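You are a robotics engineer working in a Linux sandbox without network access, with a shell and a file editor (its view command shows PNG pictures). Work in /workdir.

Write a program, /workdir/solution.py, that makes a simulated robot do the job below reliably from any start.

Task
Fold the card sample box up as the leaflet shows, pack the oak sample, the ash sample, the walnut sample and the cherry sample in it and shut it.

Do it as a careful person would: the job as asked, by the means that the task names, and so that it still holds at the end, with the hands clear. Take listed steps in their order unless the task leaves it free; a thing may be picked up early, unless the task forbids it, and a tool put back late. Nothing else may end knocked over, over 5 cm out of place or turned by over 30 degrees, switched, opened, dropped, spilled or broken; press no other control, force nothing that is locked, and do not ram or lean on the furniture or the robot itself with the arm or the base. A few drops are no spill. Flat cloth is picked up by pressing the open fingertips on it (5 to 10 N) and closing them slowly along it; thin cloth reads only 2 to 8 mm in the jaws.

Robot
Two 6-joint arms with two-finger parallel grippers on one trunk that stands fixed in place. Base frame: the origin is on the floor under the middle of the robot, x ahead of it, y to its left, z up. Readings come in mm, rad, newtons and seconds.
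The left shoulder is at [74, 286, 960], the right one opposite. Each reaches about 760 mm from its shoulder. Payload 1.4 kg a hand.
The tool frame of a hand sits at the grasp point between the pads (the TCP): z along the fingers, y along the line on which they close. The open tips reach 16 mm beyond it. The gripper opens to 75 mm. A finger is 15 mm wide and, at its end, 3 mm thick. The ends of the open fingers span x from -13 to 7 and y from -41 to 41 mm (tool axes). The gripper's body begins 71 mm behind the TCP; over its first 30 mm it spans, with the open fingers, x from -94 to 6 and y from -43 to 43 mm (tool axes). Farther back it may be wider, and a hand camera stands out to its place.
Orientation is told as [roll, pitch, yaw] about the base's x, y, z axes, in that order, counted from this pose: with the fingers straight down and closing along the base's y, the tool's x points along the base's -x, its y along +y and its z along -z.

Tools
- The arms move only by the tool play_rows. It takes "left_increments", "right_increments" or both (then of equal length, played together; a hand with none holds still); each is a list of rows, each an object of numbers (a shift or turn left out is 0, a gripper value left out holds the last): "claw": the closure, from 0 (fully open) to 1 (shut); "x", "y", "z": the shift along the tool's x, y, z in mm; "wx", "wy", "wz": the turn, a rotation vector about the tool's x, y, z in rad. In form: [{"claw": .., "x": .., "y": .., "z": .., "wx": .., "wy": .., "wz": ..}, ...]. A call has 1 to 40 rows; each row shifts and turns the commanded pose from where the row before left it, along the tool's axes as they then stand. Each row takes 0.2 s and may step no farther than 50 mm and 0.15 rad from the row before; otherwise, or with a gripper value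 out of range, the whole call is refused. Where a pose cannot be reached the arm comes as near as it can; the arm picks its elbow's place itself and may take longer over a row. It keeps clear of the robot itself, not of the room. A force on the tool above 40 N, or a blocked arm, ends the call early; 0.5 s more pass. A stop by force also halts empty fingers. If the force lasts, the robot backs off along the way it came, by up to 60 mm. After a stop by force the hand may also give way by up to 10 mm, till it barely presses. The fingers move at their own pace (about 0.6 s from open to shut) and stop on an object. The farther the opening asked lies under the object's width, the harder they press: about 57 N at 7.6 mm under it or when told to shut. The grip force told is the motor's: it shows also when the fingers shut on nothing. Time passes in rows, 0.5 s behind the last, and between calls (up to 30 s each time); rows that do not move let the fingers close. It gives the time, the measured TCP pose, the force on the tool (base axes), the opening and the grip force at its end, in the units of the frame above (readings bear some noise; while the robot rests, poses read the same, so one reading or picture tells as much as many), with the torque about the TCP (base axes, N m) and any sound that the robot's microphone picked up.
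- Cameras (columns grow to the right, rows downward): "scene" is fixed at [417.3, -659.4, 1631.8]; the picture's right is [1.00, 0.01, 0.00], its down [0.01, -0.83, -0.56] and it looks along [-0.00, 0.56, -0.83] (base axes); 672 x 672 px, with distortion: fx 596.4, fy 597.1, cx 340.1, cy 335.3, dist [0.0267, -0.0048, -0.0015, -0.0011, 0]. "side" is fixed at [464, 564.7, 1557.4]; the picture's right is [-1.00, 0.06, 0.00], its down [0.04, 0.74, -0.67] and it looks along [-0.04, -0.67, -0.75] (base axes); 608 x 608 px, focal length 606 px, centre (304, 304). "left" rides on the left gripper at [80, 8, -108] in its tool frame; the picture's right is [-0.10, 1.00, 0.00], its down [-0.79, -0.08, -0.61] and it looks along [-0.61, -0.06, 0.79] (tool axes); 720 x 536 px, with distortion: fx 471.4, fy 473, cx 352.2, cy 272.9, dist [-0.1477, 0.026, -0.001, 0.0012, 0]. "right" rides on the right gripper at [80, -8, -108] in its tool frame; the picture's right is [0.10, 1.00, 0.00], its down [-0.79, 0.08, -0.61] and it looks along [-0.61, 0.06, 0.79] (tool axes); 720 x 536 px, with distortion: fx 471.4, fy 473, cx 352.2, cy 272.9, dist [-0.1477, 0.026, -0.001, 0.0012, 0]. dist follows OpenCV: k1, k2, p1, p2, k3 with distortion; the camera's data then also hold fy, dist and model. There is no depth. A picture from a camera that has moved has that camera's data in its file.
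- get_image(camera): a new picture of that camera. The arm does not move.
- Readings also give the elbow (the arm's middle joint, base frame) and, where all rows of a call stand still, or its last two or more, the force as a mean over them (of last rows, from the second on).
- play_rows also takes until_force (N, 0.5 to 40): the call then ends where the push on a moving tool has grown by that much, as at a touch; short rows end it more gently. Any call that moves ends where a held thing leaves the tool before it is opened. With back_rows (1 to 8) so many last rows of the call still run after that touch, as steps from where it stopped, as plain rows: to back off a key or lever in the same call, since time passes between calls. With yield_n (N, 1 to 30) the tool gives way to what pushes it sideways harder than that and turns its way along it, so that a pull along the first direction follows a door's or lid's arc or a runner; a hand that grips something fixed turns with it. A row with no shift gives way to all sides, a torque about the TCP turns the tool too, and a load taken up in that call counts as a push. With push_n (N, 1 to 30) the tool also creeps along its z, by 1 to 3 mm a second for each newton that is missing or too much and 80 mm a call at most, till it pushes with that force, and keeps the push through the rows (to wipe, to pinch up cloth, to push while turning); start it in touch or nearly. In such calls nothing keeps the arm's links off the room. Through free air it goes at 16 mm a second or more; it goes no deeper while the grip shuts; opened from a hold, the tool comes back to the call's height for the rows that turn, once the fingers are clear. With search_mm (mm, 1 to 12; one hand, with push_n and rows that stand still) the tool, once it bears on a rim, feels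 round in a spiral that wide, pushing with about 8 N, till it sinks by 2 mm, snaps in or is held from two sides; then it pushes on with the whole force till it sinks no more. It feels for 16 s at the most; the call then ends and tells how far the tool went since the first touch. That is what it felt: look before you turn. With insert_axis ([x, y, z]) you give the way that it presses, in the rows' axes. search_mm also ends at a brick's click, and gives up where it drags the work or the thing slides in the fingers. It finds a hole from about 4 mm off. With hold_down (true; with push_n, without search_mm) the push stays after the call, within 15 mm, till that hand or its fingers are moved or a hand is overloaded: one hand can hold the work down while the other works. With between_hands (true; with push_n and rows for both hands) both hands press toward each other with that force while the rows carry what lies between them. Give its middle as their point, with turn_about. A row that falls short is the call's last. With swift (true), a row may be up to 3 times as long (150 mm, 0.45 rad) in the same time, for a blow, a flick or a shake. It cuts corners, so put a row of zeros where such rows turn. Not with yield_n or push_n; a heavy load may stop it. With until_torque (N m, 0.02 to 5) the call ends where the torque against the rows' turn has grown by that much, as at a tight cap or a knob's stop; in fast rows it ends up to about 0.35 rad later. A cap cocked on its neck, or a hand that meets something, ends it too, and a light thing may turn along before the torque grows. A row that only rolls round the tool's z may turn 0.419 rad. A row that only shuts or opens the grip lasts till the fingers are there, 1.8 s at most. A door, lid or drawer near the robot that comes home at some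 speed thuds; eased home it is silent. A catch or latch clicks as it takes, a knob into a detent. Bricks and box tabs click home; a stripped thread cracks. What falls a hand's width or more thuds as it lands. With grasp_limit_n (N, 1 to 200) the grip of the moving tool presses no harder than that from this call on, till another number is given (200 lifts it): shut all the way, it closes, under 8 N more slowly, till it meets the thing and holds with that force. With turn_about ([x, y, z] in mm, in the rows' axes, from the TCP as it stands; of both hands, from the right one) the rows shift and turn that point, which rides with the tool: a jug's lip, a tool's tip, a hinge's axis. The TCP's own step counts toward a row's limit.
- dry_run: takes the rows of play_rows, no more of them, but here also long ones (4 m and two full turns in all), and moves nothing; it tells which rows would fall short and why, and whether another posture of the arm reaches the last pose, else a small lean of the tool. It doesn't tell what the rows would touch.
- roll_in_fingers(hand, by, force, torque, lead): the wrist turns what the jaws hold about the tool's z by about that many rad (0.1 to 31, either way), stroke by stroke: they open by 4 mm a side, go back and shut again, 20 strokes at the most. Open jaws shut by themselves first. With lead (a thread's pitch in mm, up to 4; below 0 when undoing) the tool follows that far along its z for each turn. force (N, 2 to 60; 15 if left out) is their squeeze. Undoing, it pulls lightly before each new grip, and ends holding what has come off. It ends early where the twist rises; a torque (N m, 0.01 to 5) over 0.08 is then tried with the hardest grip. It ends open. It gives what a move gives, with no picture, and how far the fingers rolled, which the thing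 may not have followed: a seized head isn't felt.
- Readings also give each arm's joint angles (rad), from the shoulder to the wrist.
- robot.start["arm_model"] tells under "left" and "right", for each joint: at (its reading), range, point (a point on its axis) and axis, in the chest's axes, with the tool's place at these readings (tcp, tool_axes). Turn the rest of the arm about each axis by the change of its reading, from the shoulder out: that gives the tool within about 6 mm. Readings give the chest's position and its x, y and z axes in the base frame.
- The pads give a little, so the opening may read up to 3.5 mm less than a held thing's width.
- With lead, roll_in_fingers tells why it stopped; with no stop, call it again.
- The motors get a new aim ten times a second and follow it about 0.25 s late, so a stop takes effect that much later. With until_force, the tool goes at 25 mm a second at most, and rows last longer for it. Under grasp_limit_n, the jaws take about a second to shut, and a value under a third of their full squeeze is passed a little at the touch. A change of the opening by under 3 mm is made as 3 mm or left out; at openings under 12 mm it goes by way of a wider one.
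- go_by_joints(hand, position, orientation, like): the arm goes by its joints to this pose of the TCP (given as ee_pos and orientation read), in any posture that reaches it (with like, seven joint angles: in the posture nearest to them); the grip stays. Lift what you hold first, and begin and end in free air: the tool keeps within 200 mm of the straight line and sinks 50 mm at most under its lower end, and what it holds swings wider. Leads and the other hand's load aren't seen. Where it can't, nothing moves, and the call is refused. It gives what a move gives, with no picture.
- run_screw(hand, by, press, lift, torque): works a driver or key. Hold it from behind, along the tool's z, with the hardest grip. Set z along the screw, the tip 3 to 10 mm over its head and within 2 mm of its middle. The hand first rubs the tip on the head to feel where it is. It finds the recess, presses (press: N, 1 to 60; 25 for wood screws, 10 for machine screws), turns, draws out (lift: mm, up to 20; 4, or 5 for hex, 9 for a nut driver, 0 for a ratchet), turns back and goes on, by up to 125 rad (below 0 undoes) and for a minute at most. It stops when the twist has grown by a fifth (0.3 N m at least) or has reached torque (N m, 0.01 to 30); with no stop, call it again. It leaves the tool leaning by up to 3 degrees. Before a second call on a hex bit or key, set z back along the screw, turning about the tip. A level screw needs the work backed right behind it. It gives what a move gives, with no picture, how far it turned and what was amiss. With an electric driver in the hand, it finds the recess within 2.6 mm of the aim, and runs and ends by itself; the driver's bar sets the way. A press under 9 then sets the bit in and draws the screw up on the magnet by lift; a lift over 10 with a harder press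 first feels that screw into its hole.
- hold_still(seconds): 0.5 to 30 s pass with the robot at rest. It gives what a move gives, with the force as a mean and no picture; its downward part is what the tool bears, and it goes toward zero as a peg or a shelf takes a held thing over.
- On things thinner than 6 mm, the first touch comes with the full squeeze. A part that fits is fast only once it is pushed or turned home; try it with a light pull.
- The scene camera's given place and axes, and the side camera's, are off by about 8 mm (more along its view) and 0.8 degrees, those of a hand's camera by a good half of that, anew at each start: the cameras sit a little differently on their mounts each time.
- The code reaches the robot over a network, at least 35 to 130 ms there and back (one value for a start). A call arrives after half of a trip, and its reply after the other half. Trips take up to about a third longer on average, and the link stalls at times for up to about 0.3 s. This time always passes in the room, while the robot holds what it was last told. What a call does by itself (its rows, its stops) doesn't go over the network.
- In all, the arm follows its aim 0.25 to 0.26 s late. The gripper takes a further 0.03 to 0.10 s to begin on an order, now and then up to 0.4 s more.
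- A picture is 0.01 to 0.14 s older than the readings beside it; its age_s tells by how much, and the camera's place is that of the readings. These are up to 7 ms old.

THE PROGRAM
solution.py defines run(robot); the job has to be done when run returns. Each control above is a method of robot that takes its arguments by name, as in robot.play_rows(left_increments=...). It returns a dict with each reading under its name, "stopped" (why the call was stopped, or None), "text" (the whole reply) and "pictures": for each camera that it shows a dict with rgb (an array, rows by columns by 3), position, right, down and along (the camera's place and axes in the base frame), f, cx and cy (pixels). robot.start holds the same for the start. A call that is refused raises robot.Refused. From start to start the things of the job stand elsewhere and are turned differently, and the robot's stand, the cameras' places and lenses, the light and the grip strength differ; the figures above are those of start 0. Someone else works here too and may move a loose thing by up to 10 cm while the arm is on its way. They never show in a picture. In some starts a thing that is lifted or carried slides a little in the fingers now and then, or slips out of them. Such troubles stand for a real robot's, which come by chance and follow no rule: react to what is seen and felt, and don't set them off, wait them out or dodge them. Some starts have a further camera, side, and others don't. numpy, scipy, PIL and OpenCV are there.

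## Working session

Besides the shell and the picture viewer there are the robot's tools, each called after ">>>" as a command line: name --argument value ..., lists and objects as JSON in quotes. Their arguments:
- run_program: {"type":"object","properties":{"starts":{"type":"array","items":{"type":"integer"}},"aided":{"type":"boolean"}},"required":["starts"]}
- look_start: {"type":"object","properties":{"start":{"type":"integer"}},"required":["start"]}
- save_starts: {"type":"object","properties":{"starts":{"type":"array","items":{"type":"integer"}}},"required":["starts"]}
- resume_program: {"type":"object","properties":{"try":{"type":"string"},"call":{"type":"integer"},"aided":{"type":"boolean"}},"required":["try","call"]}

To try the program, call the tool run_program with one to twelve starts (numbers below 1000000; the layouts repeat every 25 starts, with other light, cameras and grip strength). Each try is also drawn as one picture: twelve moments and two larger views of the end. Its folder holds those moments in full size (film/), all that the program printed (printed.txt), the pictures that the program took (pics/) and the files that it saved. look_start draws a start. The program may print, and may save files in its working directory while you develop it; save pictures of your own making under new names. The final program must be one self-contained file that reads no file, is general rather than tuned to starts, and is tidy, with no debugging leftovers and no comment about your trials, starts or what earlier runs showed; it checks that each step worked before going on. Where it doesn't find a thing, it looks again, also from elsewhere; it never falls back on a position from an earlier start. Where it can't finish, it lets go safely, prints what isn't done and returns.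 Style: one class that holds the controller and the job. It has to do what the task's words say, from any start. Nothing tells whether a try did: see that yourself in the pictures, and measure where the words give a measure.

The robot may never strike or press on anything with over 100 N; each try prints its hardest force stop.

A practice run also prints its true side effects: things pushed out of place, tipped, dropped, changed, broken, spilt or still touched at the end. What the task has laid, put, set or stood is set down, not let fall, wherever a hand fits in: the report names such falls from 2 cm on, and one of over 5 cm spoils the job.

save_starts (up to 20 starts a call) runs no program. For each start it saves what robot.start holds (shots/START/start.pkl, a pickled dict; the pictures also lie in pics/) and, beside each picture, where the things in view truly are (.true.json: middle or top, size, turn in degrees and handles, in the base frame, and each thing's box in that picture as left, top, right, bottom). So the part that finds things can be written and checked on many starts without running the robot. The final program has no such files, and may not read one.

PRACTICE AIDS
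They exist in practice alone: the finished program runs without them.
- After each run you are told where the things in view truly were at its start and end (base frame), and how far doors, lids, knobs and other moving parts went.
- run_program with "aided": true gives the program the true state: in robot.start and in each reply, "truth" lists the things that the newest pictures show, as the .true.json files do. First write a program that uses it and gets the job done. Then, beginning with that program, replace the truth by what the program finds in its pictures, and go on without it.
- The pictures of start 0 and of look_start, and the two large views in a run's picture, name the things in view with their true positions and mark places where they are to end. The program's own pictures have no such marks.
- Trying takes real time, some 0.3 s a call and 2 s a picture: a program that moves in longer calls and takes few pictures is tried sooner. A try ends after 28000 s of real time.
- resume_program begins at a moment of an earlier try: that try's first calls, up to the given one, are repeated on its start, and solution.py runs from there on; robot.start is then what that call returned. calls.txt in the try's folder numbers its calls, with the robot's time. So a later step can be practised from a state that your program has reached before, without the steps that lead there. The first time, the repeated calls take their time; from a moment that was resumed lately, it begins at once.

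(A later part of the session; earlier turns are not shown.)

```bash
cd /workdir && cat src/2_arm.py; grep -n "trace" -A12 wrap.py | head -60
```

```text
    # ------------------------------------------------------------------ the arms

    def read_arm(self, hand):
        start = self.robot.start
        model = start['arm_model'][hand]
        chest = frame_of(start['chest axes'], start['chest position'])
        return SimpleNamespace(
            zero=np.array(model['at'])[JOINTS], limits=np.array(model['range'])[JOINTS].T,
            points=carry(chest, model['point'])[JOINTS], axes=unit(model['axis'])[JOINTS] @ chest[:3, :3].T,
            tool=chest @ frame_of(model['tool_axes'], model['tcp']), error=ERROR_MEAN.copy())

    def chain(self, hand, joints):
        """The tool's pose, and a point and the direction of each joint's axis."""
        arm, pose, points, axes = self.arms[hand], np.eye(4), [], []
        for point, axis, angle in zip(arm.points, arm.axes, joints - arm.zero):
            points.append(carry(pose, point))
            axes.append(pose[:3, :3] @ axis)
            pose = pose @ hinge_turn(point, axis, angle)
        return pose @ arm.tool, np.array(points), np.array(axes)

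    def jacobian(self, hand, joints, at=ZERO):
        pose, points, axes = self.chain(hand, joints)
        return pose, np.r_[np.cross(axes, carry(pose, at) - points).T, axes.T]

    def gravity(self, hand, joints):
        """The torque of the arm's own weight about each joint."""
        pose, points, axes = self.chain(hand, joints)
        centres = np.r_[(points[1:4] + points[2:5]) / 2, [points[4], carry(pose, [-40, 0, -100])]]
        weights = -9.81e-3 * np.outer([1.2, 0.9, 0.45, 0.4, 0.7], UP)
        moments = np.cross(centres - points[:, None], weights) @ axes[..., None]
        return np.triu(moments[..., 0], -1).sum(1)

    def read_pose(self, hand):
        turn = Rotation.from_euler('xyz', self.reading[hand + '_orientation']).as_matrix()
        return frame(turn @ FINGERS_DOWN, self.reading[hand + '_ee_pos'])

    def read_joints(self, hand):
        """The joint readings, sharpened by the finer reading of the tool's place."""
        joints = np.array(self.reading[hand + '_joint angles'])[JOINTS]
        pose, jacobian = self.jacobian(hand, joints)
        shift, miss = jacobian[:3], self.reading[hand + '_ee_pos'] - pose[:3, 3]
        return joints + shift.T @ np.linalg.solve(shift @ shift.T + 1e4 * np.eye(3), miss)

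    def read_gap(self, hand):
        return self.reading[hand + '_finger_gap']

    def corrected(self, hand, joints, torque, error):
        """Where the tool truly is at these joint readings, under these torques."""
        return stand_error(error) @ self.chain(hand, joints + error[:6] + error[6:12] * torque)[0]

    def true_pose(self, hand):
        arm, joints = self.arms[hand], self.read_joints(hand)
        lag = arm.sent_joints - joints
        load = STIFFNESS * (lag - np.clip(lag, -FRICTION, FRICTION))
        return self.corrected(hand, joints, self.gravity(hand, joints) - 0.7 * load, arm.error)

    def solve(self, hand, way, seed=NEUTRAL, slack=35):
        """Joint readings and torques for a way point.  At a joint's limit the tool leans instead."""
        arm = self.arms[hand]
        goal = invert(stand_error(arm.error)) @ way.pose
        low = arm.limits[0] + [0.1, 0.1, 0.45, 0.1, 0.15, 0.1] + arm.error[:6]
        high = arm.limits[1] - [0.1, 0.1, 0.1, 0.08, 0.15, 0.1] + arm.error[:6]
        joints, weights = np.clip(seed + arm.error[:6], low, high), np.array([1, 1, 1, 25, 25, 25])
        for stride in 0.25 * 0.94 ** np.arange(100):
            pose, jacobian = self.jacobian(hand, joints, way.at)
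            miss = np.r_[carry(goal, way.at) - carry(pose, way.at), turn_of(goal[:3, :3] @ pose[:3, :3].T)]
            step = lsq_linear(np.r_[jacobian * weights[:, None], 2 * np.eye(6)], np.r_[miss * weights, np.zeros(6)],
                              (low - joints, high - joints), method='bvls').x
            joints = joints + step / max(1, abs(step).max() / stride)
            if abs(step).max() < 1e-4:
                break
        if size(miss[:3]) > 2 or np.degrees(size(miss[3:])) > slack:
            raise RuntimeError(f'a pose is out of reach of the {hand} hand')
        torque = jacobian[:3].T @ way.force / 1000
        return joints - arm.error[:6] - arm.error[6:12] * (self.gravity(hand, joints) - 0.7 * torque), torque

    def reaches(self, hand, way, slack=3):
        """Whether the hand can take this pose, with its camera and wrist clear of trunk and table."""
        for point, radius in ((CAMERA, 20), (WRIST, 62)):
            x, _, z = carry(way.pose, point)
            if size(np.maximum(np.subtract((x, z), TRUNK_PLATE), 0)) < radius + 42 or z < TABLE + radius + 4:
                return False
        try:
            self.solve(hand, way, slack=slack)
        except RuntimeError:
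            return False
        return True

    def resync(self, hand):
        """Forget all plans and forces, and go on from where the hand is."""
        arm = self.arms[hand]
        arm.sent_joints = arm.wanted = self.read_joints(hand)
        self.anchor(hand)
        arm.way, arm.extra, arm.rubbing = Way(self.true_pose(hand)), np.zeros(3), np.zeros(6)

    def anchor(self, hand):
        """Command the hand to where it is, so that the relative rows start from a known pose; tell the old aim."""
        arm, pose, joints = self.arms[hand], self.read_pose(hand), self.read_joints(hand)
        with suppress(self.robot.Refused):
            self.reading = self.robot.go_by_joints(
                hand=hand, position=list(pose[:3, 3]), orientation=list(self.reading[hand + '_orientation']),
                like=list(self.reading[hand + '_joint angles']))
        old_aim, arm.sent_pose, arm.sent_joints = arm.sent_joints, pose, joints
        return old_aim, None

    def aim(self, ways):
        """Joint commands that lead the soft joints by their friction and by the wanted force."""
        aims = {}
        for hand, way in ways.items():
            arm = self.arms[hand]
            joints, torque = self.solve(hand, way._replace(force=way.force + arm.extra), arm.wanted)
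            arm.rubbing = np.clip(arm.rubbing + (joints - arm.wanted) / 0.003, -1, 1)
            arm.wanted, arm.way = joints, way
            lead = torque / STIFFNESS
            lead /= max(1, abs(lead).max() / 0.29)
            command = joints + lead + FRICTION * arm.rubbing
            aims[hand] = np.clip(command, arm.limits[0] + 0.01, arm.limits[1] - 0.01), way.gap
        return aims

    def rows_to(self, aims, pace):
        """The rows that take each hand's command to its aim, by no more than `pace` each."""
        steps = [difference(self.arms[hand].sent_pose, self.chain(hand, joints)[0])
                 for hand, (joints, _) in aims.items()]
        count = max(int(max(size(step[:3]) / pace, size(step[3:]) / 0.135)) + 1 for step in steps)
        rows = {hand: [] for hand in aims}
        for hand, (goal, gap) in aims.items():
            arm = self.arms[hand]
            for joints in np.linspace(arm.sent_joints, goal, count + 1)[1:]:
                pose = self.chain(hand, joints)[0]
                row = dict(zip(('x', 'y', 'z', 'wx', 'wy', 'wz'), difference(arm.sent_pose, pose).round(6).tolist()))
                if gap is not None:
                    row['claw'] = float(np.clip(1 - gap / 75, 0, 1))
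                rows[hand].append(row)
                arm.sent_pose, arm.sent_joints = pose, joints
        return rows

    def send(self, plan, pace=45, **options):
        """Play a list of aims.  Card that slides out of the jaws is no reason to stop; all else is."""
        parts = [self.rows_to(aims, pace) for aims in plan]
        origins = [index for index, part in enumerate(parts) for _ in next(iter(part.values()))]
        for first in range(0, len(origins), 40):
            rows = {hand + '_increments': [row for part in parts for row in part[hand]][first:first + 40] for hand in plan[0]}
            self.reading = self.robot.play_rows(**rows, **options)
            self.clicks += str(self.reading.get('heard')).count('click')
            stopped = self.reading['stopped'] or next((key for key in self.reading if 'out of reach' in key), '')
            if 'left the tool' in stopped:
                lost = {hand: self.anchor(hand) for hand in HANDS}
                for hand in HANDS:
                    if hand == self.holder or hand not in plan[0]:
                        self.send([{hand: lost[hand]}])
                row = int(re.search(r'row (\d+)', stopped).group(1))
                self.send(plan[origins[first + row - 1]:], pace, **options)
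                return
            if stopped:
                raise RuntimeError(stopped)

    def path(self, ways, step, turn, force_step):
        """Straight, even steps of all the hands through their lists of way points."""
        ways = {hand: way if isinstance(way, list) else [way] for hand, way in ways.items()}
        starts = {hand: self.arms[hand].way for hand in ways}
        for index in range(max(map(len, ways.values()))):
            goals = {hand: way[min(index, len(way) - 1)] for hand, way in ways.items()}
            count = 1
            for hand, goal in goals.items():
                change = difference(starts[hand].pose, goal.pose)
                count = max(count, size(change[:3]) / step, size(change[3:]) / turn,
                            size(goal.force - starts[hand].force) / force_step)
            for part in np.linspace(0, 1, int(np.ceil(count - 1e-6)) + 1)[1:]:
                yield {hand: blend(starts[hand], goal, part) for hand, goal in goals.items()}
            starts = goals

    def move(self, ways, step=25, turn=0.1, **options):
        """Go through the way points without looking at the readings on the way."""
        for hand in ways:
            arm = self.arms[hand]
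            arm.way, arm.extra = arm.way._replace(force=arm.way.force + arm.extra), np.zeros(3)
        self.send([self.aim(ways) for ways in self.path(ways, step, turn, 4)], **options)

    def travel(self, hand, way):
        """Go to a hover pose by the joints, so that the wrist takes the short way, and over the box, not through it."""
        arm, corners = self.arms[hand], self.corners()

        def lifted(way, level=TABLE):
            below = corners[size(corners[:, :2] - tip_of(way)[:2]) < 120, 2].max(initial=TABLE + SAMPLE[2])
            return at_least(way, max(level, below + 35))

        first, last = lifted(arm.way), lifted(way)
        start, goal = self.solve(hand, first, arm.wanted)[0], self.solve(hand, last)[0]
        count = int((abs(goal - start) / [1, 1, 1, 2, 2, 2]).max() / 0.06) + 2
        levels = np.linspace(tip_of(first)[2], tip_of(last)[2], count)
        route = [lifted(Way(self.corrected(hand, joints, self.gravity(hand, joints), arm.error), way.gap), level)
                 for joints, level in zip(np.linspace(start, goal, count), levels)]
        self.move({hand: [first] + route[1:-1] + [last, way]}, step=45, turn=0.2)

    def correct(self, hand, limit):
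        """Add to the hand's force what it takes to bring its working point home; tell the miss."""
        arm = self.arms[hand]
        miss = carry(arm.way.pose, arm.way.at) - carry(self.true_pose(hand), arm.way.at)
        lever = self.jacobian(hand, self.read_joints(hand), arm.way.at)[1][:3] / 1000
        held = np.eye(3) - sum(np.outer(direction, direction) for direction in arm.way.free)
        lacking = np.linalg.solve(lever / STIFFNESS @ lever.T, held @ miss / 1000)
        arm.rubbing = np.clip(arm.rubbing + lever.T @ lacking / STIFFNESS / 0.007, -1, 1)
        force = held @ (arm.extra + 0.6 * lacking)
        arm.extra = force / max(1, size(force) / limit)
        return size(held @ miss)

    def servo(self, ways, step=6, settle=3, limit=10, blind=None):
        """Go through the way points in short calls, correcting all hands but `blind` after each."""
        def advance(goals):
            self.send([self.aim(goals)], 10)
            return max(self.correct(hand, limit) for hand in goals if hand != blind)

        for goals in self.path(ways, step, 0.06, 6):
            miss = advance(goals)
        for _ in range(settle):
            if miss > 1.5:
                miss = advance(goals)

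    def back_off(self):
        """After a stop: put a carried sample back, ease the jaws, draw the fingers out and lift both hands."""
        for hand in HANDS:
            self.resync(hand)
        for hand in sorted(HANDS, key=lambda hand: hand == self.holder):
            way_back = self.way_back.pop(hand, None)
            if way_back and self.read_gap(hand) > 30:
                self.travel(hand, raised(way_back, 30))
                self.servo({hand: way_back})
            way, gap = self.arms[hand].way, self.read_gap(hand)
            if tip_of(way)[2] < TABLE + 170:
                eased = way._replace(gap=min(75, gap + 14) if gap > 2 else 0)
                drawn = eased._replace(pose=way.pose @ frame(origin=-50 * UP))
                self.move({hand: [eased] * 3 + [drawn, raised(drawn, 50)]}, grasp_limit_n=200)
        self.holder = None
1:"""dev wrapper round final.BoxPacker: truth logging/override, trace, checkpoints"""
2:import os,re,pickle,shutil,time,traceback,copy
3-os.environ['OMP_NUM_THREADS']=os.environ['OPENBLAS_NUM_THREADS']='1'
4-import numpy as np,cv2
5-cv2.setNumThreads(1)
6-import final
7-from final import *
8-np.set_printoptions(precision=1,suppress=True,linewidth=200)
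9-SHORT={n:''.join(w[0] for w in n.split()) for n in HINGES}; SHORT.update({'far side':'fs','flap':'flap','lid':'lid','far wing':'Fw','near wing':'Nw'})
10-I=lambda v:str(np.round(v).astype(int).tolist()).replace(' ','')
11-def tname(n,mirror):
12-    far,near=('right','left')[::mirror]
13-    return {'flap':'lid flap'}.get(n,n.replace('wing','lid wing').replace('far',far).replace('near',near))
14-class Proxy:
--
28:            if s.dev and 'left_ee_pos' in r: s.dev.reading=r; s.dev.trace()
29-            if name=='get_image': r['pictures'][kw['camera']]['call']=s.calls
30-            return r
31-        return call
32-class Dev(BoxPacker):
33-    vision=False; fake=False; stop=None; act=''
34-    def __init__(s,robot,ck=None):
35-        p=Proxy(robot); s.G=np.eye(4); s.count=0; s.skip=0; s.depth=0; s.looks=0; s.t0=time.time()
36-        if ck:
37-            o=pickle.load(open(ck,'rb')); p.T,p.calls=o.pop('T'),o.pop('calls'); p.start=dict(robot.start,pictures=o.pop('cams')); s.__dict__.update(o); s.skip=s.count; s.count=0; s.t0=time.time()
38-            s.robot=p; s.troubles=(RuntimeError,robot.Refused); print('resumed at call',p.calls)
39-            if 'left_ee_pos' in robot.start and not s.fake: assert np.allclose(robot.start['left_ee_pos'],s.reading['left_ee_pos'],atol=3),'wrong checkpoint'
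40-        else: super().__init__(p)
--
56:    def trace(s):
57-        if s.fake or '' not in s.robot.T or not all(hasattr(a,'way') for a in s.arms.values()): return
58-        B=s.box_frame(); o=[]
59-        for h in(s.front,s.rear):
60-            a=s.arms[h]; w=a.way; T=s.true_pose(h); q=s.read_joints(h); J=s.jacobian(h,q,w.at)[1][:3]/1000
61-            F=np.linalg.lstsq(J.T/(STIFFNESS*FRICTION)[:,None],(a.sent_joints-q)/FRICTION,rcond=None)[0]; R=B[:3,:3].T
62-            o.append('p%s e%s F%s w%s g%.0f/%.0f'%(I(carry(invert(B),carry(w.pose,w.at))),I(R@(carry(T,w.at)-carry(w.pose,w.at))),I(R@F),I(R@(w.force+a.extra)),s.read_gap(h),s.reading[h+'_grasp_force']))
63-        p=s.true_place()
64:        with open('trace.txt','a') as f: print(s.robot.calls,s.act,'|',' | '.join(o),'| box',I(np.r_[carry(invert(B),[*p[:2],0])[:2],wrap(p[2]-s.place[2])]),s.robot.T[''].get('tilt') or '',s.ang(s.true_angles(),True),file=f)
65-    def survey(s):
66-        if s.skip: return
67-        super().survey()
68-        if '' in s.robot.T: print('edge %d home %s'%(s.table_edge,I(s.home)),'samples err',[I(np.r_[(p-s.true_sample(w))[:2],wrap((p-s.true_sample(w))[2])]) for w,p in s.samples.items() if w+' sample' in s.robot.T])
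69-        s.count=0; s.save('survey')
70-    def sight_blank(s,*a):
71-        if a[0]==6: return super().sight_blank(*a)
72-        s.count+=1
73-        if s.count<=s.skip: return
74-        s.act='sight'; super().sight_blank(*a); s.save('sighted')
75-    def calibrate(s):
76-        super().calibrate(); o=''
--
135:    except Exception: print(traceback.format_exc()[-1200:])
136-    print('calls',s.robot.calls,'real %.0f s cpu %.0f s'%(time.time()-s.t0,time.process_time())); sys.stdout=out; print(s.doing)
```

```bash
cd /workdir && grep -H "JUMP" runs/0*/log.txt | cut -c1-150; grep -n -B3 -A8 "Stopped" runs/068_start28/log.txt | cut -c1-150; sed -n 14,31p wrap.py; sed -n 76,136p wrap.py
```

```text
runs/060_start5/log.txt:   JUMP cherry sample [437,-104,751] [439,-124,751] call 1241 shut
runs/060_start5/log.txt:   JUMP box [405,-143,749] [405,-136,772] call 1267 shut
runs/060_start5/log.txt:   JUMP oak sample [443,-170,762] [442,-126,779] call 1267 shut
runs/060_start5/log.txt:   JUMP ash sample [364,-167,761] [363,-128,779] call 1267 shut
runs/060_start5/log.txt:   JUMP walnut sample [362,-123,757] [364,-87,761] call 1267 shut
runs/060_start5/log.txt:   JUMP cherry sample [440,-121,757] [439,-86,761] call 1267 shut
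runs/060_start5/log.txt:   JUMP box [405,-136,772] [401,-139,741] call 1268 shut
runs/060_start5/log.txt:   JUMP oak sample [442,-126,779] [439,-134,751] call 1268 shut
runs/060_start5/log.txt:   JUMP ash sample [363,-128,779] [361,-135,751] call 1268 shut
runs/061_start19/log.txt:   JUMP box [383,-120,741] [365,-97,742] call 530 right_side
runs/061_start23/log.txt:   JUMP box [403,-111,742] [399,-111,768] call 891 pinch
runs/061_start23/log.txt:   JUMP box [399,-111,768] [221,-378,2] call 892 pinch
runs/061_start8/log.txt:   JUMP box [398,114,755] [260,256,2] call 814 pinch
runs/064_start4/log.txt:   JUMP cherry sample [515,566,748] [471,582,748] call 1023 hover
runs/064_start8/log.txt:   JUMP walnut sample [418,393,748] [470,414,748] call 1060 hover
runs/064_start8/log.txt:   JUMP walnut sample [470,414,748] [496,425,748] call 1061 hover
runs/066_start0/log.txt:   JUMP walnut sample [365,234,748] [416,261,748] call 101 hover
runs/066_start0/log.txt:   JUMP walnut sample [416,261,749] [444,276,748] call 103 hover
runs/066_start10/log.txt:   JUMP oak sample [412,-383,748] [351,-412,748] call 123 sight
runs/066_start15/log.txt:   JUMP box [456,-143,741] [456,-165,741] call 1350 shut
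runs/066_start15/log.txt:   JUMP oak sample [494,-173,751] [494,-195,751] call 1350 shut
runs/066_start15/log.txt:   JUMP ash sample [418,-175,751] [419,-197,751] call 1350 shut
runs/066_start15/log.txt:   JUMP walnut sample [416,-130,751] [416,-152,751] call 1350 shut
runs/066_start15/log.txt:   JUMP cherry sample [496,-127,751] [497,-149,751] call 1350 shut
runs/066_start16/log.txt:   JUMP cherry sample [419,389,748] [448,333,748] call 1062 hover
runs/066_start30/log.txt:   JUMP oak sample [421,-391,748] [347,-381,748] call 975 hover
runs/066_start9/log.txt:   JUMP cherry sample [527,174,748] [520,116,749] call 53 hover
runs/068_start33/log.txt:   JUMP walnut sample [421,388,748] [451,435,748] call 1085 hover
42-  S 976 cherry 0.92 err [1,2,0] moved [-3,2] True
43-  S 978 cherry 0.91 err [2,0,-1] moved [1,-2] True
44-   STOP 986 stopped in row 3 (left hand): the held thing left the tool; the commanded pose is now the measured one [] clock: 1648.3/left_ee_pos: [5
45:Stopped while packing the cherry sample: the cherry sample is not in the jaws
46-   back_off at call 990 transfer
47-1000 transfer> [-11,7,0]  | fbe-7 nbe-6
48-  S 1009 cherry 0.92 err [2,-1,0] moved [-2,1] True
49-  S 1011 cherry 0.91 err [2,0,-1] moved [0,1] True
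50-1032 transfer> [-11,7,0]  | fbe-7 nbe-6
51-  S 1036 walnut 0.90 err [3,3,-2] moved [5,3] True
52-  S 1038 walnut 0.84 err [4,2,-4] moved [1,-1] True
53-1059 transfer> [-11,7,0]  | fbe-9 nbe-6
class Proxy:
    def __init__(s,robot): s.r=robot; s.start=robot.start; s.Refused=robot.Refused; s.T={}; s.seen=set(); s.calls=0; s.dev=None; s.note(robot.start)
    def note(s,r):
        for l in r.get('text','').split('\n'):
            if re.search('sound|click|hear|thud|micro',l): print('   SOUND',s.calls,l[:150],[k for k in r if 'hear' in k])
        if r.get('stopped') or any('reach' in k for k in r): print('   STOP',s.calls,r.get('stopped'),[(k,r[k]) for k in r if 'reach' in k],r.get('text','')[:200].replace('\n','/'))
        if 'truth' not in r: return
        s.seen=set()
        for t in r['truth']:
            n=t['name'].replace('card sample box','').strip(); o=s.T.get(n); s.T[n]=t; s.seen.add(n)
            if o and (n=='' or 'sample' in n) and s.dev and size(np.subtract(o['centre'],t['centre']))>20 and s.dev.act not in('slide','transfer'): print('   JUMP',n or 'box',I(o['centre']),I(t['centre']),'call',s.calls,s.dev.act)
    def __getattr__(s,name):
        def call(**kw):
            r=getattr(s.r,name)(**kw); s.calls+=1; s.note(r)
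            if s.dev and 'left_ee_pos' in r: s.dev.reading=r; s.dev.trace()
            if name=='get_image': r['pictures'][kw['camera']]['call']=s.calls
            return r
        return call
        super().calibrate(); o=''
        if '' in s.robot.T: s.G=np.eye(4); p=s.true_place(); s.G=s.box_frame()@invert(s.box_frame(p)); o='place err %s'%(s.place-p)
        for h in HANDS:
            E=np.array([difference(x.view.pose,s.camera_pose(x.view)) for x in s.sightings if x.view.camera==h]); o+=' | %s n%d res %s cam %s'%(h[0],len(E),np.median(abs(E[:,:3]),0),s.arms[h].error[12:15])
        print('calib',o)
        pickle.dump([(s.light(x.view),x.doubt,x.seen,x.round,x.place) for x in s.sightings],open('sightings.pkl','wb'))
    @staticmethod
    def light(v): return SimpleNamespace(**{k:x for k,x in vars(v).items() if k not in('colour','card','brown','lens')},lens={k:x for k,x in v.lens.items() if k!='rgb'})
    def track(s,views,hinges):
        if '' not in s.robot.T:
            s.looks+=1; pr=(s.place.copy(),dict(s.angles)); r=super().track(views,hinges); A=s.angles
            pickle.dump(dict(views=[s.light(v) for v in views],colour=s.table_colour,prior=pr,true=(s.place,dict(A)),hinges=hinges,mirror=s.mirror,doing=s.doing,act=s.act,home=s.home,packed=set(s.packed)),open('look_%02d.pkl'%s.looks,'wb'))
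            print('%d %s> %s %s | %.2f'%(s.robot.calls,s.act,I(np.r_[(s.place-s.home)[:2],wrap(s.place[2]-s.home[2])]),' '.join('%s=%.0f'%(SHORT[n],a) for n,a in A.items() if abs(a-pr[1][n])>3),r)); return r
        place,A=s.true_place(),s.true_angles(); s.looks+=1
        pickle.dump(dict(views=[s.light(v) for v in views],colour=s.table_colour,prior=(s.place.copy(),dict(s.angles)),true=(place,A),hinges=hinges,mirror=s.mirror,doing=s.doing,act=s.act,home=s.home,packed=set(s.packed)),open('look_%02d.pkl'%s.looks,'wb'))
        ch={n:a for n,a in A.items() if abs(a-s.told.get(n,0))>2.5} if hasattr(s,'told') else A; s.told=A
        o='%d %s> %s %s'%(s.robot.calls,s.act,I(np.r_[(place-s.home)[:2],wrap(place[2]-s.home[2])]),' '.join('%s=%.0f'%(SHORT[n],a) for n,a in ch.items() if abs(a)>1.5 or hasattr(s,'first')))
        s.first=1
        if s.vision:
            r=super().track(views,hinges); e=np.r_[(s.place-place)[:2],wrap(s.place[2]-place[2])]
            o+=' |%s%s %s'%(' SHARE %.2f'%r if r<.72 else '',' ERR %s'%e if size(e[:2])>2.5 or abs(e[2])>.9 else '',' '.join('%s%+.0f'%(SHORT[n],s.angles[n]-a) for n,a in A.items() if abs(s.angles[n]-a)>5))
        else: s.place,s.angles,r=place,A,1
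        print(o); return r
    def still_there(s,h,w,*a):
        sp=s.spot; got=[]; s.spot=lambda *b:(got.append(sp(*b)),got[-1])[1]; e=s.samples[w].copy()
        try: r=super().still_there(h,w,*a)
        finally: del s.spot
        if not s.fake and got[0][1] is not None and w+' sample' in s.robot.T: d=got[0][1]-s.true_sample(w); print('  S',s.robot.calls,w,'%.2f'%got[0][0],'err',I(np.r_[d[:2],wrap(d[2])]),'moved',I((got[0][1]-e)[:2]),r)
        return r
    def step(s,doing,*a,**k):
        if s.depth: return super().step(doing,*a,**k)
        s.count+=1
        if s.count<=s.skip: return
        if s.stop and s.stop in doing: raise KeyboardInterrupt
        s.depth=1; n=s.robot.calls
        try: super().step(doing,*a,**k)
        finally: s.depth=0
        if s.robot.calls>n: s.save(doing)
    def save(s,doing):
        if s.fake: return
        o={k:v for k,v in s.__dict__.items() if k not in('robot','troubles')}; o['reading']={k:v for k,v in s.reading.items() if k!='pictures'}
        o['sightings']=[SimpleNamespace(**dict(vars(x),view=s.light(x.view))) for x in s.sightings]
        if doing=='survey': o['count']=1e-9
        pickle.dump(dict(o,T=s.robot.T,calls=s.robot.calls,cams=dict.fromkeys(s.robot.start['pictures'])),open('ck_%04d.pkl'%s.robot.calls,'wb'))
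        with open('steps.txt','a') as f: print(s.robot.calls,doing,'%.0fs'%(time.time()-s.t0),file=f)
    def back_off(s):
        print('   back_off at call',s.robot.calls,s.act); super().back_off()
def _tag(name):
    def f(s,*a,**k):
        s.act=name; return getattr(super(Dev,s),name)(*a,**k)
    setattr(Dev,name,f)
for n in 'slide pinch fold_side fold_ear right_side raise_front lock_front fold_wing fold_flap break_back raise_back shut transfer hover'.split(): _tag(n)
def go(robot,cks=None,cls=None,**kw):
    st=int(re.search(r'start(\d+)',os.getcwd()).group(1)) if 'start' in os.getcwd() else -1; ck=(cks or {}).get(st)
    for k,v in kw.items(): setattr(Dev,k,v)
    import sys; out=sys.stdout; sys.stdout=open('log.txt','w',buffering=1)
    Dev.st=st; s=(cls or Dev)(robot,ck and '/workdir/runs/%03d_start%d/ck_%04d.pkl'%(ck[0],st,ck[1]))
    try: s.finish()
    except KeyboardInterrupt: print('stop')
    except Exception: print(traceback.format_exc()[-1200:])
    print('calls',s.robot.calls,'real %.0f s cpu %.0f s'%(time.time()-s.t0,time.process_time())); sys.stdout=out; print(s.doing)
```

```bash
cd /workdir && cat src/6_survey.py src/5_spot.py src/3b_track.py
```

```text
    # ------------------------------------------------------------------ getting about

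    def way(self, point, along=-UP, side=-U, gap=None, force=ZERO, pad=None, free=(), place=None):
        """A way point from box coordinates.  With `pad`, the point is the end of the pad on that side."""
        box, at = self.box_frame(place), TIP
        axes = box[:3, :3]
        pose = tool_pose(carry(box, point), axes @ along, axes @ side, ZERO)
        if pad is not None:
            at = TIP + (np.clip(-100 * pose[2, 0], -5, 6.5), np.sign(pose[:3, 1] @ axes @ pad) * gap / 2, 0)
        return Way(pose @ frame(origin=-at), gap, axes @ force, at, [axes @ direction for direction in free])

    def stance(self, u, v, z, lean_u, lean_v, side, **more):
        return self.way((u, v, z), (lean_u, lean_v, -1), heading(side), **more)

    def shifted(self, way, along_v, height):
        return raised(way._replace(pose=frame(origin=along_v * heading(self.place[2])) @ way.pose), height)

    def corners(self, place=None):
        panels = self.posed(self.place if place is None else place, self.angles)
        return np.concatenate([carry(pose, SLABS[name].corners) for name, pose in panels.items()])

    def retire(self, hand):
        """Take a hand to its own end of the box, from where its camera sees the whole of it."""
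        goal = self.stance(*WATCH[hand == self.rear], gap=75, place=self.home)
        if abs(self.arms[hand].way.pose - goal.pose).max() > 0.01:
            self.travel(hand, goal._replace(gap=None))
            self.move({hand: goal})

    @staticmethod
    def lookout(hand, x, y, side):
        sign = 1 if hand == 'left' else -1
        return Way(tool_pose(np.array([x, sign * y, TABLE + 250]), -UP, heading(sign * side)), 75)

    def look_out(self, lookout):
        """Take both hands to a lookout, and a picture with each of the fixed cameras."""
        for hand in HANDS:
            self.travel(hand, self.lookout(hand, *lookout))
        return [self.photo(camera) for camera in self.fixed_cameras]

    def look(self, hinges=()):
        """Fit the model to new pictures from both ends, seeking the box more widely if need be; give the views."""
        place, angles = self.place, dict(self.angles)
        for attempt in range(3):
            if attempt == 2:
                self.find_blank()
            for hand in HANDS:
                self.retire(hand)
            views = [self.photo(camera) for camera in (*HANDS, 'scene')]
            if attempt == 1:
                self.place, _ = self.locate(views, place[:2], (120, 120), place[2] + np.arange(-48, 49, 4))
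            if self.track(views, hinges) > 0.62 - 0.06 * attempt:
                return views
            self.angles = dict(angles)
        raise RuntimeError('the box does not look as it should')

    # ------------------------------------------------------------------ the survey

    def find_blank(self):
        for lookout in LOOKOUTS:
            found = [self.locate([view], np.array([450, 0]), (200, 360), range(0, 360, 6)) + (view,)
                     for view in self.look_out(lookout)]
            self.place, score, view = max(found, key=lambda match: match[1])
            if score > 0.6:
                self.fit([view], (8, 5, 3, 2), (10, 10, 5), lambda _: [1e-3] * 3 + [1e-6] * 3)
                return
        raise RuntimeError('the blank is nowhere to be seen')

    def sight_blank(self, count, lift):
        """Calibrate all cameras and both arms on the flat blank, and start again if it is moved meanwhile."""
        for _ in range(3):
            self.find_blank()
            before, sightings = self.place, []
            for hand, stances in zip((self.front, self.rear), SIGHTS):
                for stance in stances[:count]:
                    self.travel(hand, raised(self.stance(*stance, gap=75, place=self.home), lift))
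                    view = self.photo(hand)
                    doubt = self.register(view)
                    if doubt is not None:
                        sightings.append(SimpleNamespace(view=view, doubt=doubt, round=len(self.sightings), place=before,
                                                         seen=invert(self.box_frame()) @ view.pose))
                self.travel(hand, self.lookout(hand, *LOOKOUTS[0]))
            self.find_blank()
            if size(self.place[:2] - before[:2]) < 8 and abs(wrap(self.place[2] - before[2])) < 2:
                self.sightings += sightings
                if all(sum(seen.view.camera == hand for seen in self.sightings) >= 4 for hand in HANDS):
                    self.calibrate()
                    for view in self.look_out(LOOKOUTS[0]):
                        if self.register(view) is not None:
                            self.fixed_cameras[view.camera] = invert(view.told) @ view.pose
                    return
            count += 3
        raise RuntimeError('the hand cameras do not see the blank well enough')

    def find_table_edge(self):
        """The x of the table's near edge, from the pictures that were taken over the table."""
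        grid, votes = self.grid((260, 0), (110, 450), 2), 0
        for view in (sighting.view for sighting in self.sightings if sighting.view.pose[0, 3] > 300):
            table, floor = (self.top_down(view, image, grid) for image in (view.card < -0.3, view.colour[..., 1] < -0.3))
            votes = votes + (table[3:] * floor[:-3]).sum(1)
        return grid[np.argmax(gaussian_filter1d(votes, 1)), 0, 0] + 3

    def survey(self):
        """Find the blank, and choose its first working place, where its near edges lie well on or well off the table."""
        for hand in HANDS:
            self.resync(hand)
        self.find_blank()
        self.mirror = 1 if sin(self.place[2]) > 0 else -1
        self.rear, self.front = HANDS[::self.mirror]
        self.home = self.bench = np.array([390.0, -115 * self.mirror, 93 * self.mirror])
        self.sight_blank(6, 70)
        edge = self.table_edge = self.find_table_edge()
        self.home = np.r_[max(390, edge + 159) if edge < 264 else np.clip(390, edge + 116, edge + 122), self.bench[1:]]
        self.find_samples(WOODS)

    def find_samples(self, woods):
        """Search the whole table for these samples, from one lookout after the other."""
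        tiles = [(x, y) for x in (370, 620) for y in range(-560, 600, 224)]
        for wood in woods:
            self.samples.pop(wood, None)
        for lookout in LOOKOUTS:
            views = self.look_out(lookout) + [self.photo(hand) for hand in HANDS]
            for wood in (wood for wood in woods if wood not in self.samples):
                score, place = max((self.spot(view, wood, tile) for view in views for tile in tiles),
                                   key=lambda match: match[0])
                if score > 0.77:
                    self.samples[wood] = place
            if all(wood in self.samples for wood in woods):
                return
        raise RuntimeError('a sample is nowhere to be seen')

    # ------------------------------------------------------------------ seeing the samples

    def match_sample(self, view, wood, centre, reach, step, headings, close):
        """Match a drawing of a sample to a view; give the best score and place (x, y, heading of its label)."""
        weights = CLOSE_WEIGHTS if close else COLOUR_WEIGHTS
        picture = self.top_down(view, view.colour, self.grid(centre, [reach + 42] * 2, step, SAMPLE[2]))
        cells, places = self.grid((0, 0), (42, 42), step)[..., :2], self.grid(centre, (reach, reach), step)
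        slant = (view.pose[:2, 3] - centre) * SAMPLE[2] / (view.pose[2, 3] - TABLE)
        tint = cv2.medianBlur(picture, 5)[42 // step:-(42 // step), 42 // step:-(42 // step)]
        alike = (abs(tint - WOODS[wood]) < (0.08, 0.16, 0.9)).all(-1) | close
        for other, place in self.samples.items():
            alike &= (other == wood) | (size(places[..., :2] - place[:2]) > 35)
        best = (-1, None)
        for angle in headings:
            axes = np.array([heading(angle)[:2], heading(angle + 90)[:2]]).T

            def patch(middle, sides):
                depth = (np.divide(sides, 2) - abs((cells - middle) @ axes)).min(-1, keepdims=True)
                return np.clip(depth / max(step, 2) + 0.5, 0, 1)

            face, label = patch(0, SAMPLE[:2]), patch(LABEL[0] * axes[:, 0], LABEL[1:])
            block = np.max([face, patch(slant / 2, SAMPLE[:2]), patch(slant, SAMPLE[:2])], 0)
            drawing = (block - label) * WOODS[wood] + label * LABEL_COLOUR + (block - face) * (0, 0, -0.5)
            score = cv2.matchTemplate(picture * weights, np.float32(drawing * weights), cv2.TM_CCOEFF_NORMED) * alike
            cell = np.unravel_index(score.argmax(), score.shape)
            if score[cell] > best[0]:
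                best = score[cell], np.r_[places[cell][:2], angle]
        return best

    def spot(self, view, wood, centre, close=False):
        """Search a view for a sample around this place, first coarsely and then finely."""
        score, place = self.match_sample(view, wood, centre, 126, 3, range(0, 360, 15), close)
        for step, turns in ((2, range(-12, 13, 4)), (1, range(-3, 4))):
            if score > 0.45:
                score, place = self.match_sample(view, wood, place[:2], 4 * step, step, place[2] + turns, close)
        return score, place

    def label_area(self, view, u, v):
        """How much of a sample's label shows in this slot: it is whiter than the bare floor in the box's middle."""
        def colours(centre, reach, height):
            points = carry(self.box_frame(), self.grid(centre, reach, 1, height - TABLE))
            return self.top_down(view, view.colour, points).reshape(-1, 3)

        _, warmth, light = (colours((u, v), (34, 20), CARD + SAMPLE[2]) - np.median(colours((0, v), (3, 14), CARD), 0)).T
        return ((warmth < -0.17) & (light > -0.3)).sum() / (LABEL[1] * LABEL[2])


    def probe(self, view):
        """Rays through a view's pixels around the box, and how much each of them shows card, and lit card."""
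        lens, middle = view.lens, carry(self.box_frame(), (0, 70, 40)) - view.pose[:3, 3]
        step = max(2, round(4 * lens['f'] / size(middle)))
        rows, columns = (cells.ravel() for cells in np.mgrid[:view.card.shape[0]:step, :view.card.shape[1]:step])
        matrix = np.array([[lens['f'], 0, lens['cx']], [0, lens.get('fy', lens['f']), lens['cy']], [0, 0, 1]])
        flat = cv2.undistortPoints(np.float32(np.c_[columns, rows]), matrix, np.array(lens.get('dist', np.zeros(5))))
        rays = unit(np.c_[flat[:, 0], np.ones(len(flat))]) @ view.pose[:3, :3].T
        light, card = view.colour[rows, columns, 2], view.card[rows, columns]
        card = card - 0.5 * (1 - view.brown[rows, columns]) * (light > -0.5)
        near = (size(np.cross(rays, middle)) < 260) & (abs(card) > 0.2)
        if view.camera not in self.card_light:
            self.card_light[view.camera] = np.median(light[card > 0.5])
        lit = np.clip((light - self.card_light[view.camera] + 0.27) / 0.15, -1, 1) * (card > 0.5)
        return SimpleNamespace(view=view, eye=view.pose[:3, 3], rays=rays[near], card=card[near], lit=lit[near])

    def scan(self, probes, ranges, inertia=0):
        """Try all these angles of these hinges; keep those that put card, light, shade and edges where they are seen."""
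        names, panels = riding_on(ranges), self.posed(self.place, self.angles)
        others = {name: pose for name, pose in panels.items() if name not in names}
        grounds = [self.first_hits(others, probe.eye, probe.rays) for probe in probes]

        def likeness(guess):
            panels = self.posed(self.place, {**self.angles, **guess})
            score = -inertia * sum(abs(angle - self.angles[name]) for name, angle in guess.items())
            for probe, ground in zip(probes, grounds):
                hits = self.first_hits({name: panels[name] for name in names}, probe.eye, probe.rays)
                depth, facing = np.where(hits[0] < ground[0], hits, ground)
                score += (probe.card + 0.3 * probe.lit * np.clip((facing - 0.55) / 0.3, -1, 1))[depth < np.inf].sum()
                rim = self.contours(probe.view, panels, names)
                offset, strength = self.find_edges(probe.view, rim, 4)
                shown = probe.view.brown[tuple(np.int32(rim.pixels[:, ::-1] - 3 * rim.normals[:, ::-1]).T)]
                score += 1.5 * (strength * np.exp(-(offset / 4) ** 2) - 0.35 * shown).sum()
            return score

        guesses = [dict(zip(ranges, angles)) for angles in product(*ranges.values())]
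        if 'front wall' in ranges and 'inner wall' in ranges:
            guesses = [{**guess, 'wall top': guess['inner wall'] ** 2 / 90} for guess in guesses]
        self.angles.update(max(guesses, key=likeness))

    def track(self, views, hinges):
        """Fit the model to new views, after work on these hinges; tell the share of its outline that they bear out."""
        def camera_spread(view):
            return [1.5] * 3 + [0.003] * 3 if view.camera in HANDS else [0.5] * 3 + [0.001] * 3

        swung = [name for name in riding_on(hinges) if name not in self.locked]
        loose = [name for name in HINGES if name not in self.locked and (name in swung or abs(self.angles[name]) > 2)]
        self.fit(views, (24, 16, 10, 6, 4, 3), (15, 15, 4), camera_spread, (), set(PANELS) - set(swung))
        probes, chief = [self.probe(view) for view in views], [name for name in hinges if name != 'wall top']
        sides = [name for name in loose if 'side' in name]
        for name in sides:
            self.scan(probes, {name: self.angles[name] + np.arange(-24, 25, 3)}, 0.5)
        if chief:
            self.scan(probes, {name: range(0, 96, 5) if chief[1:] else range(0, 126, 3) for name in chief})
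        for name in swung + sides + chief:
            step = 1 if name in ('back wall', 'lid') else 3
            angles = np.minimum(self.angles[name] + step * np.arange(-12, 13), 93 if name in ROLL else 130)
            self.scan(probes, {name: angles}, 0.2 if name in hinges else 0.5)
        return self.fit(views, (8, 5, 3, 2), (3, 3, 1), camera_spread, loose)[0]
```

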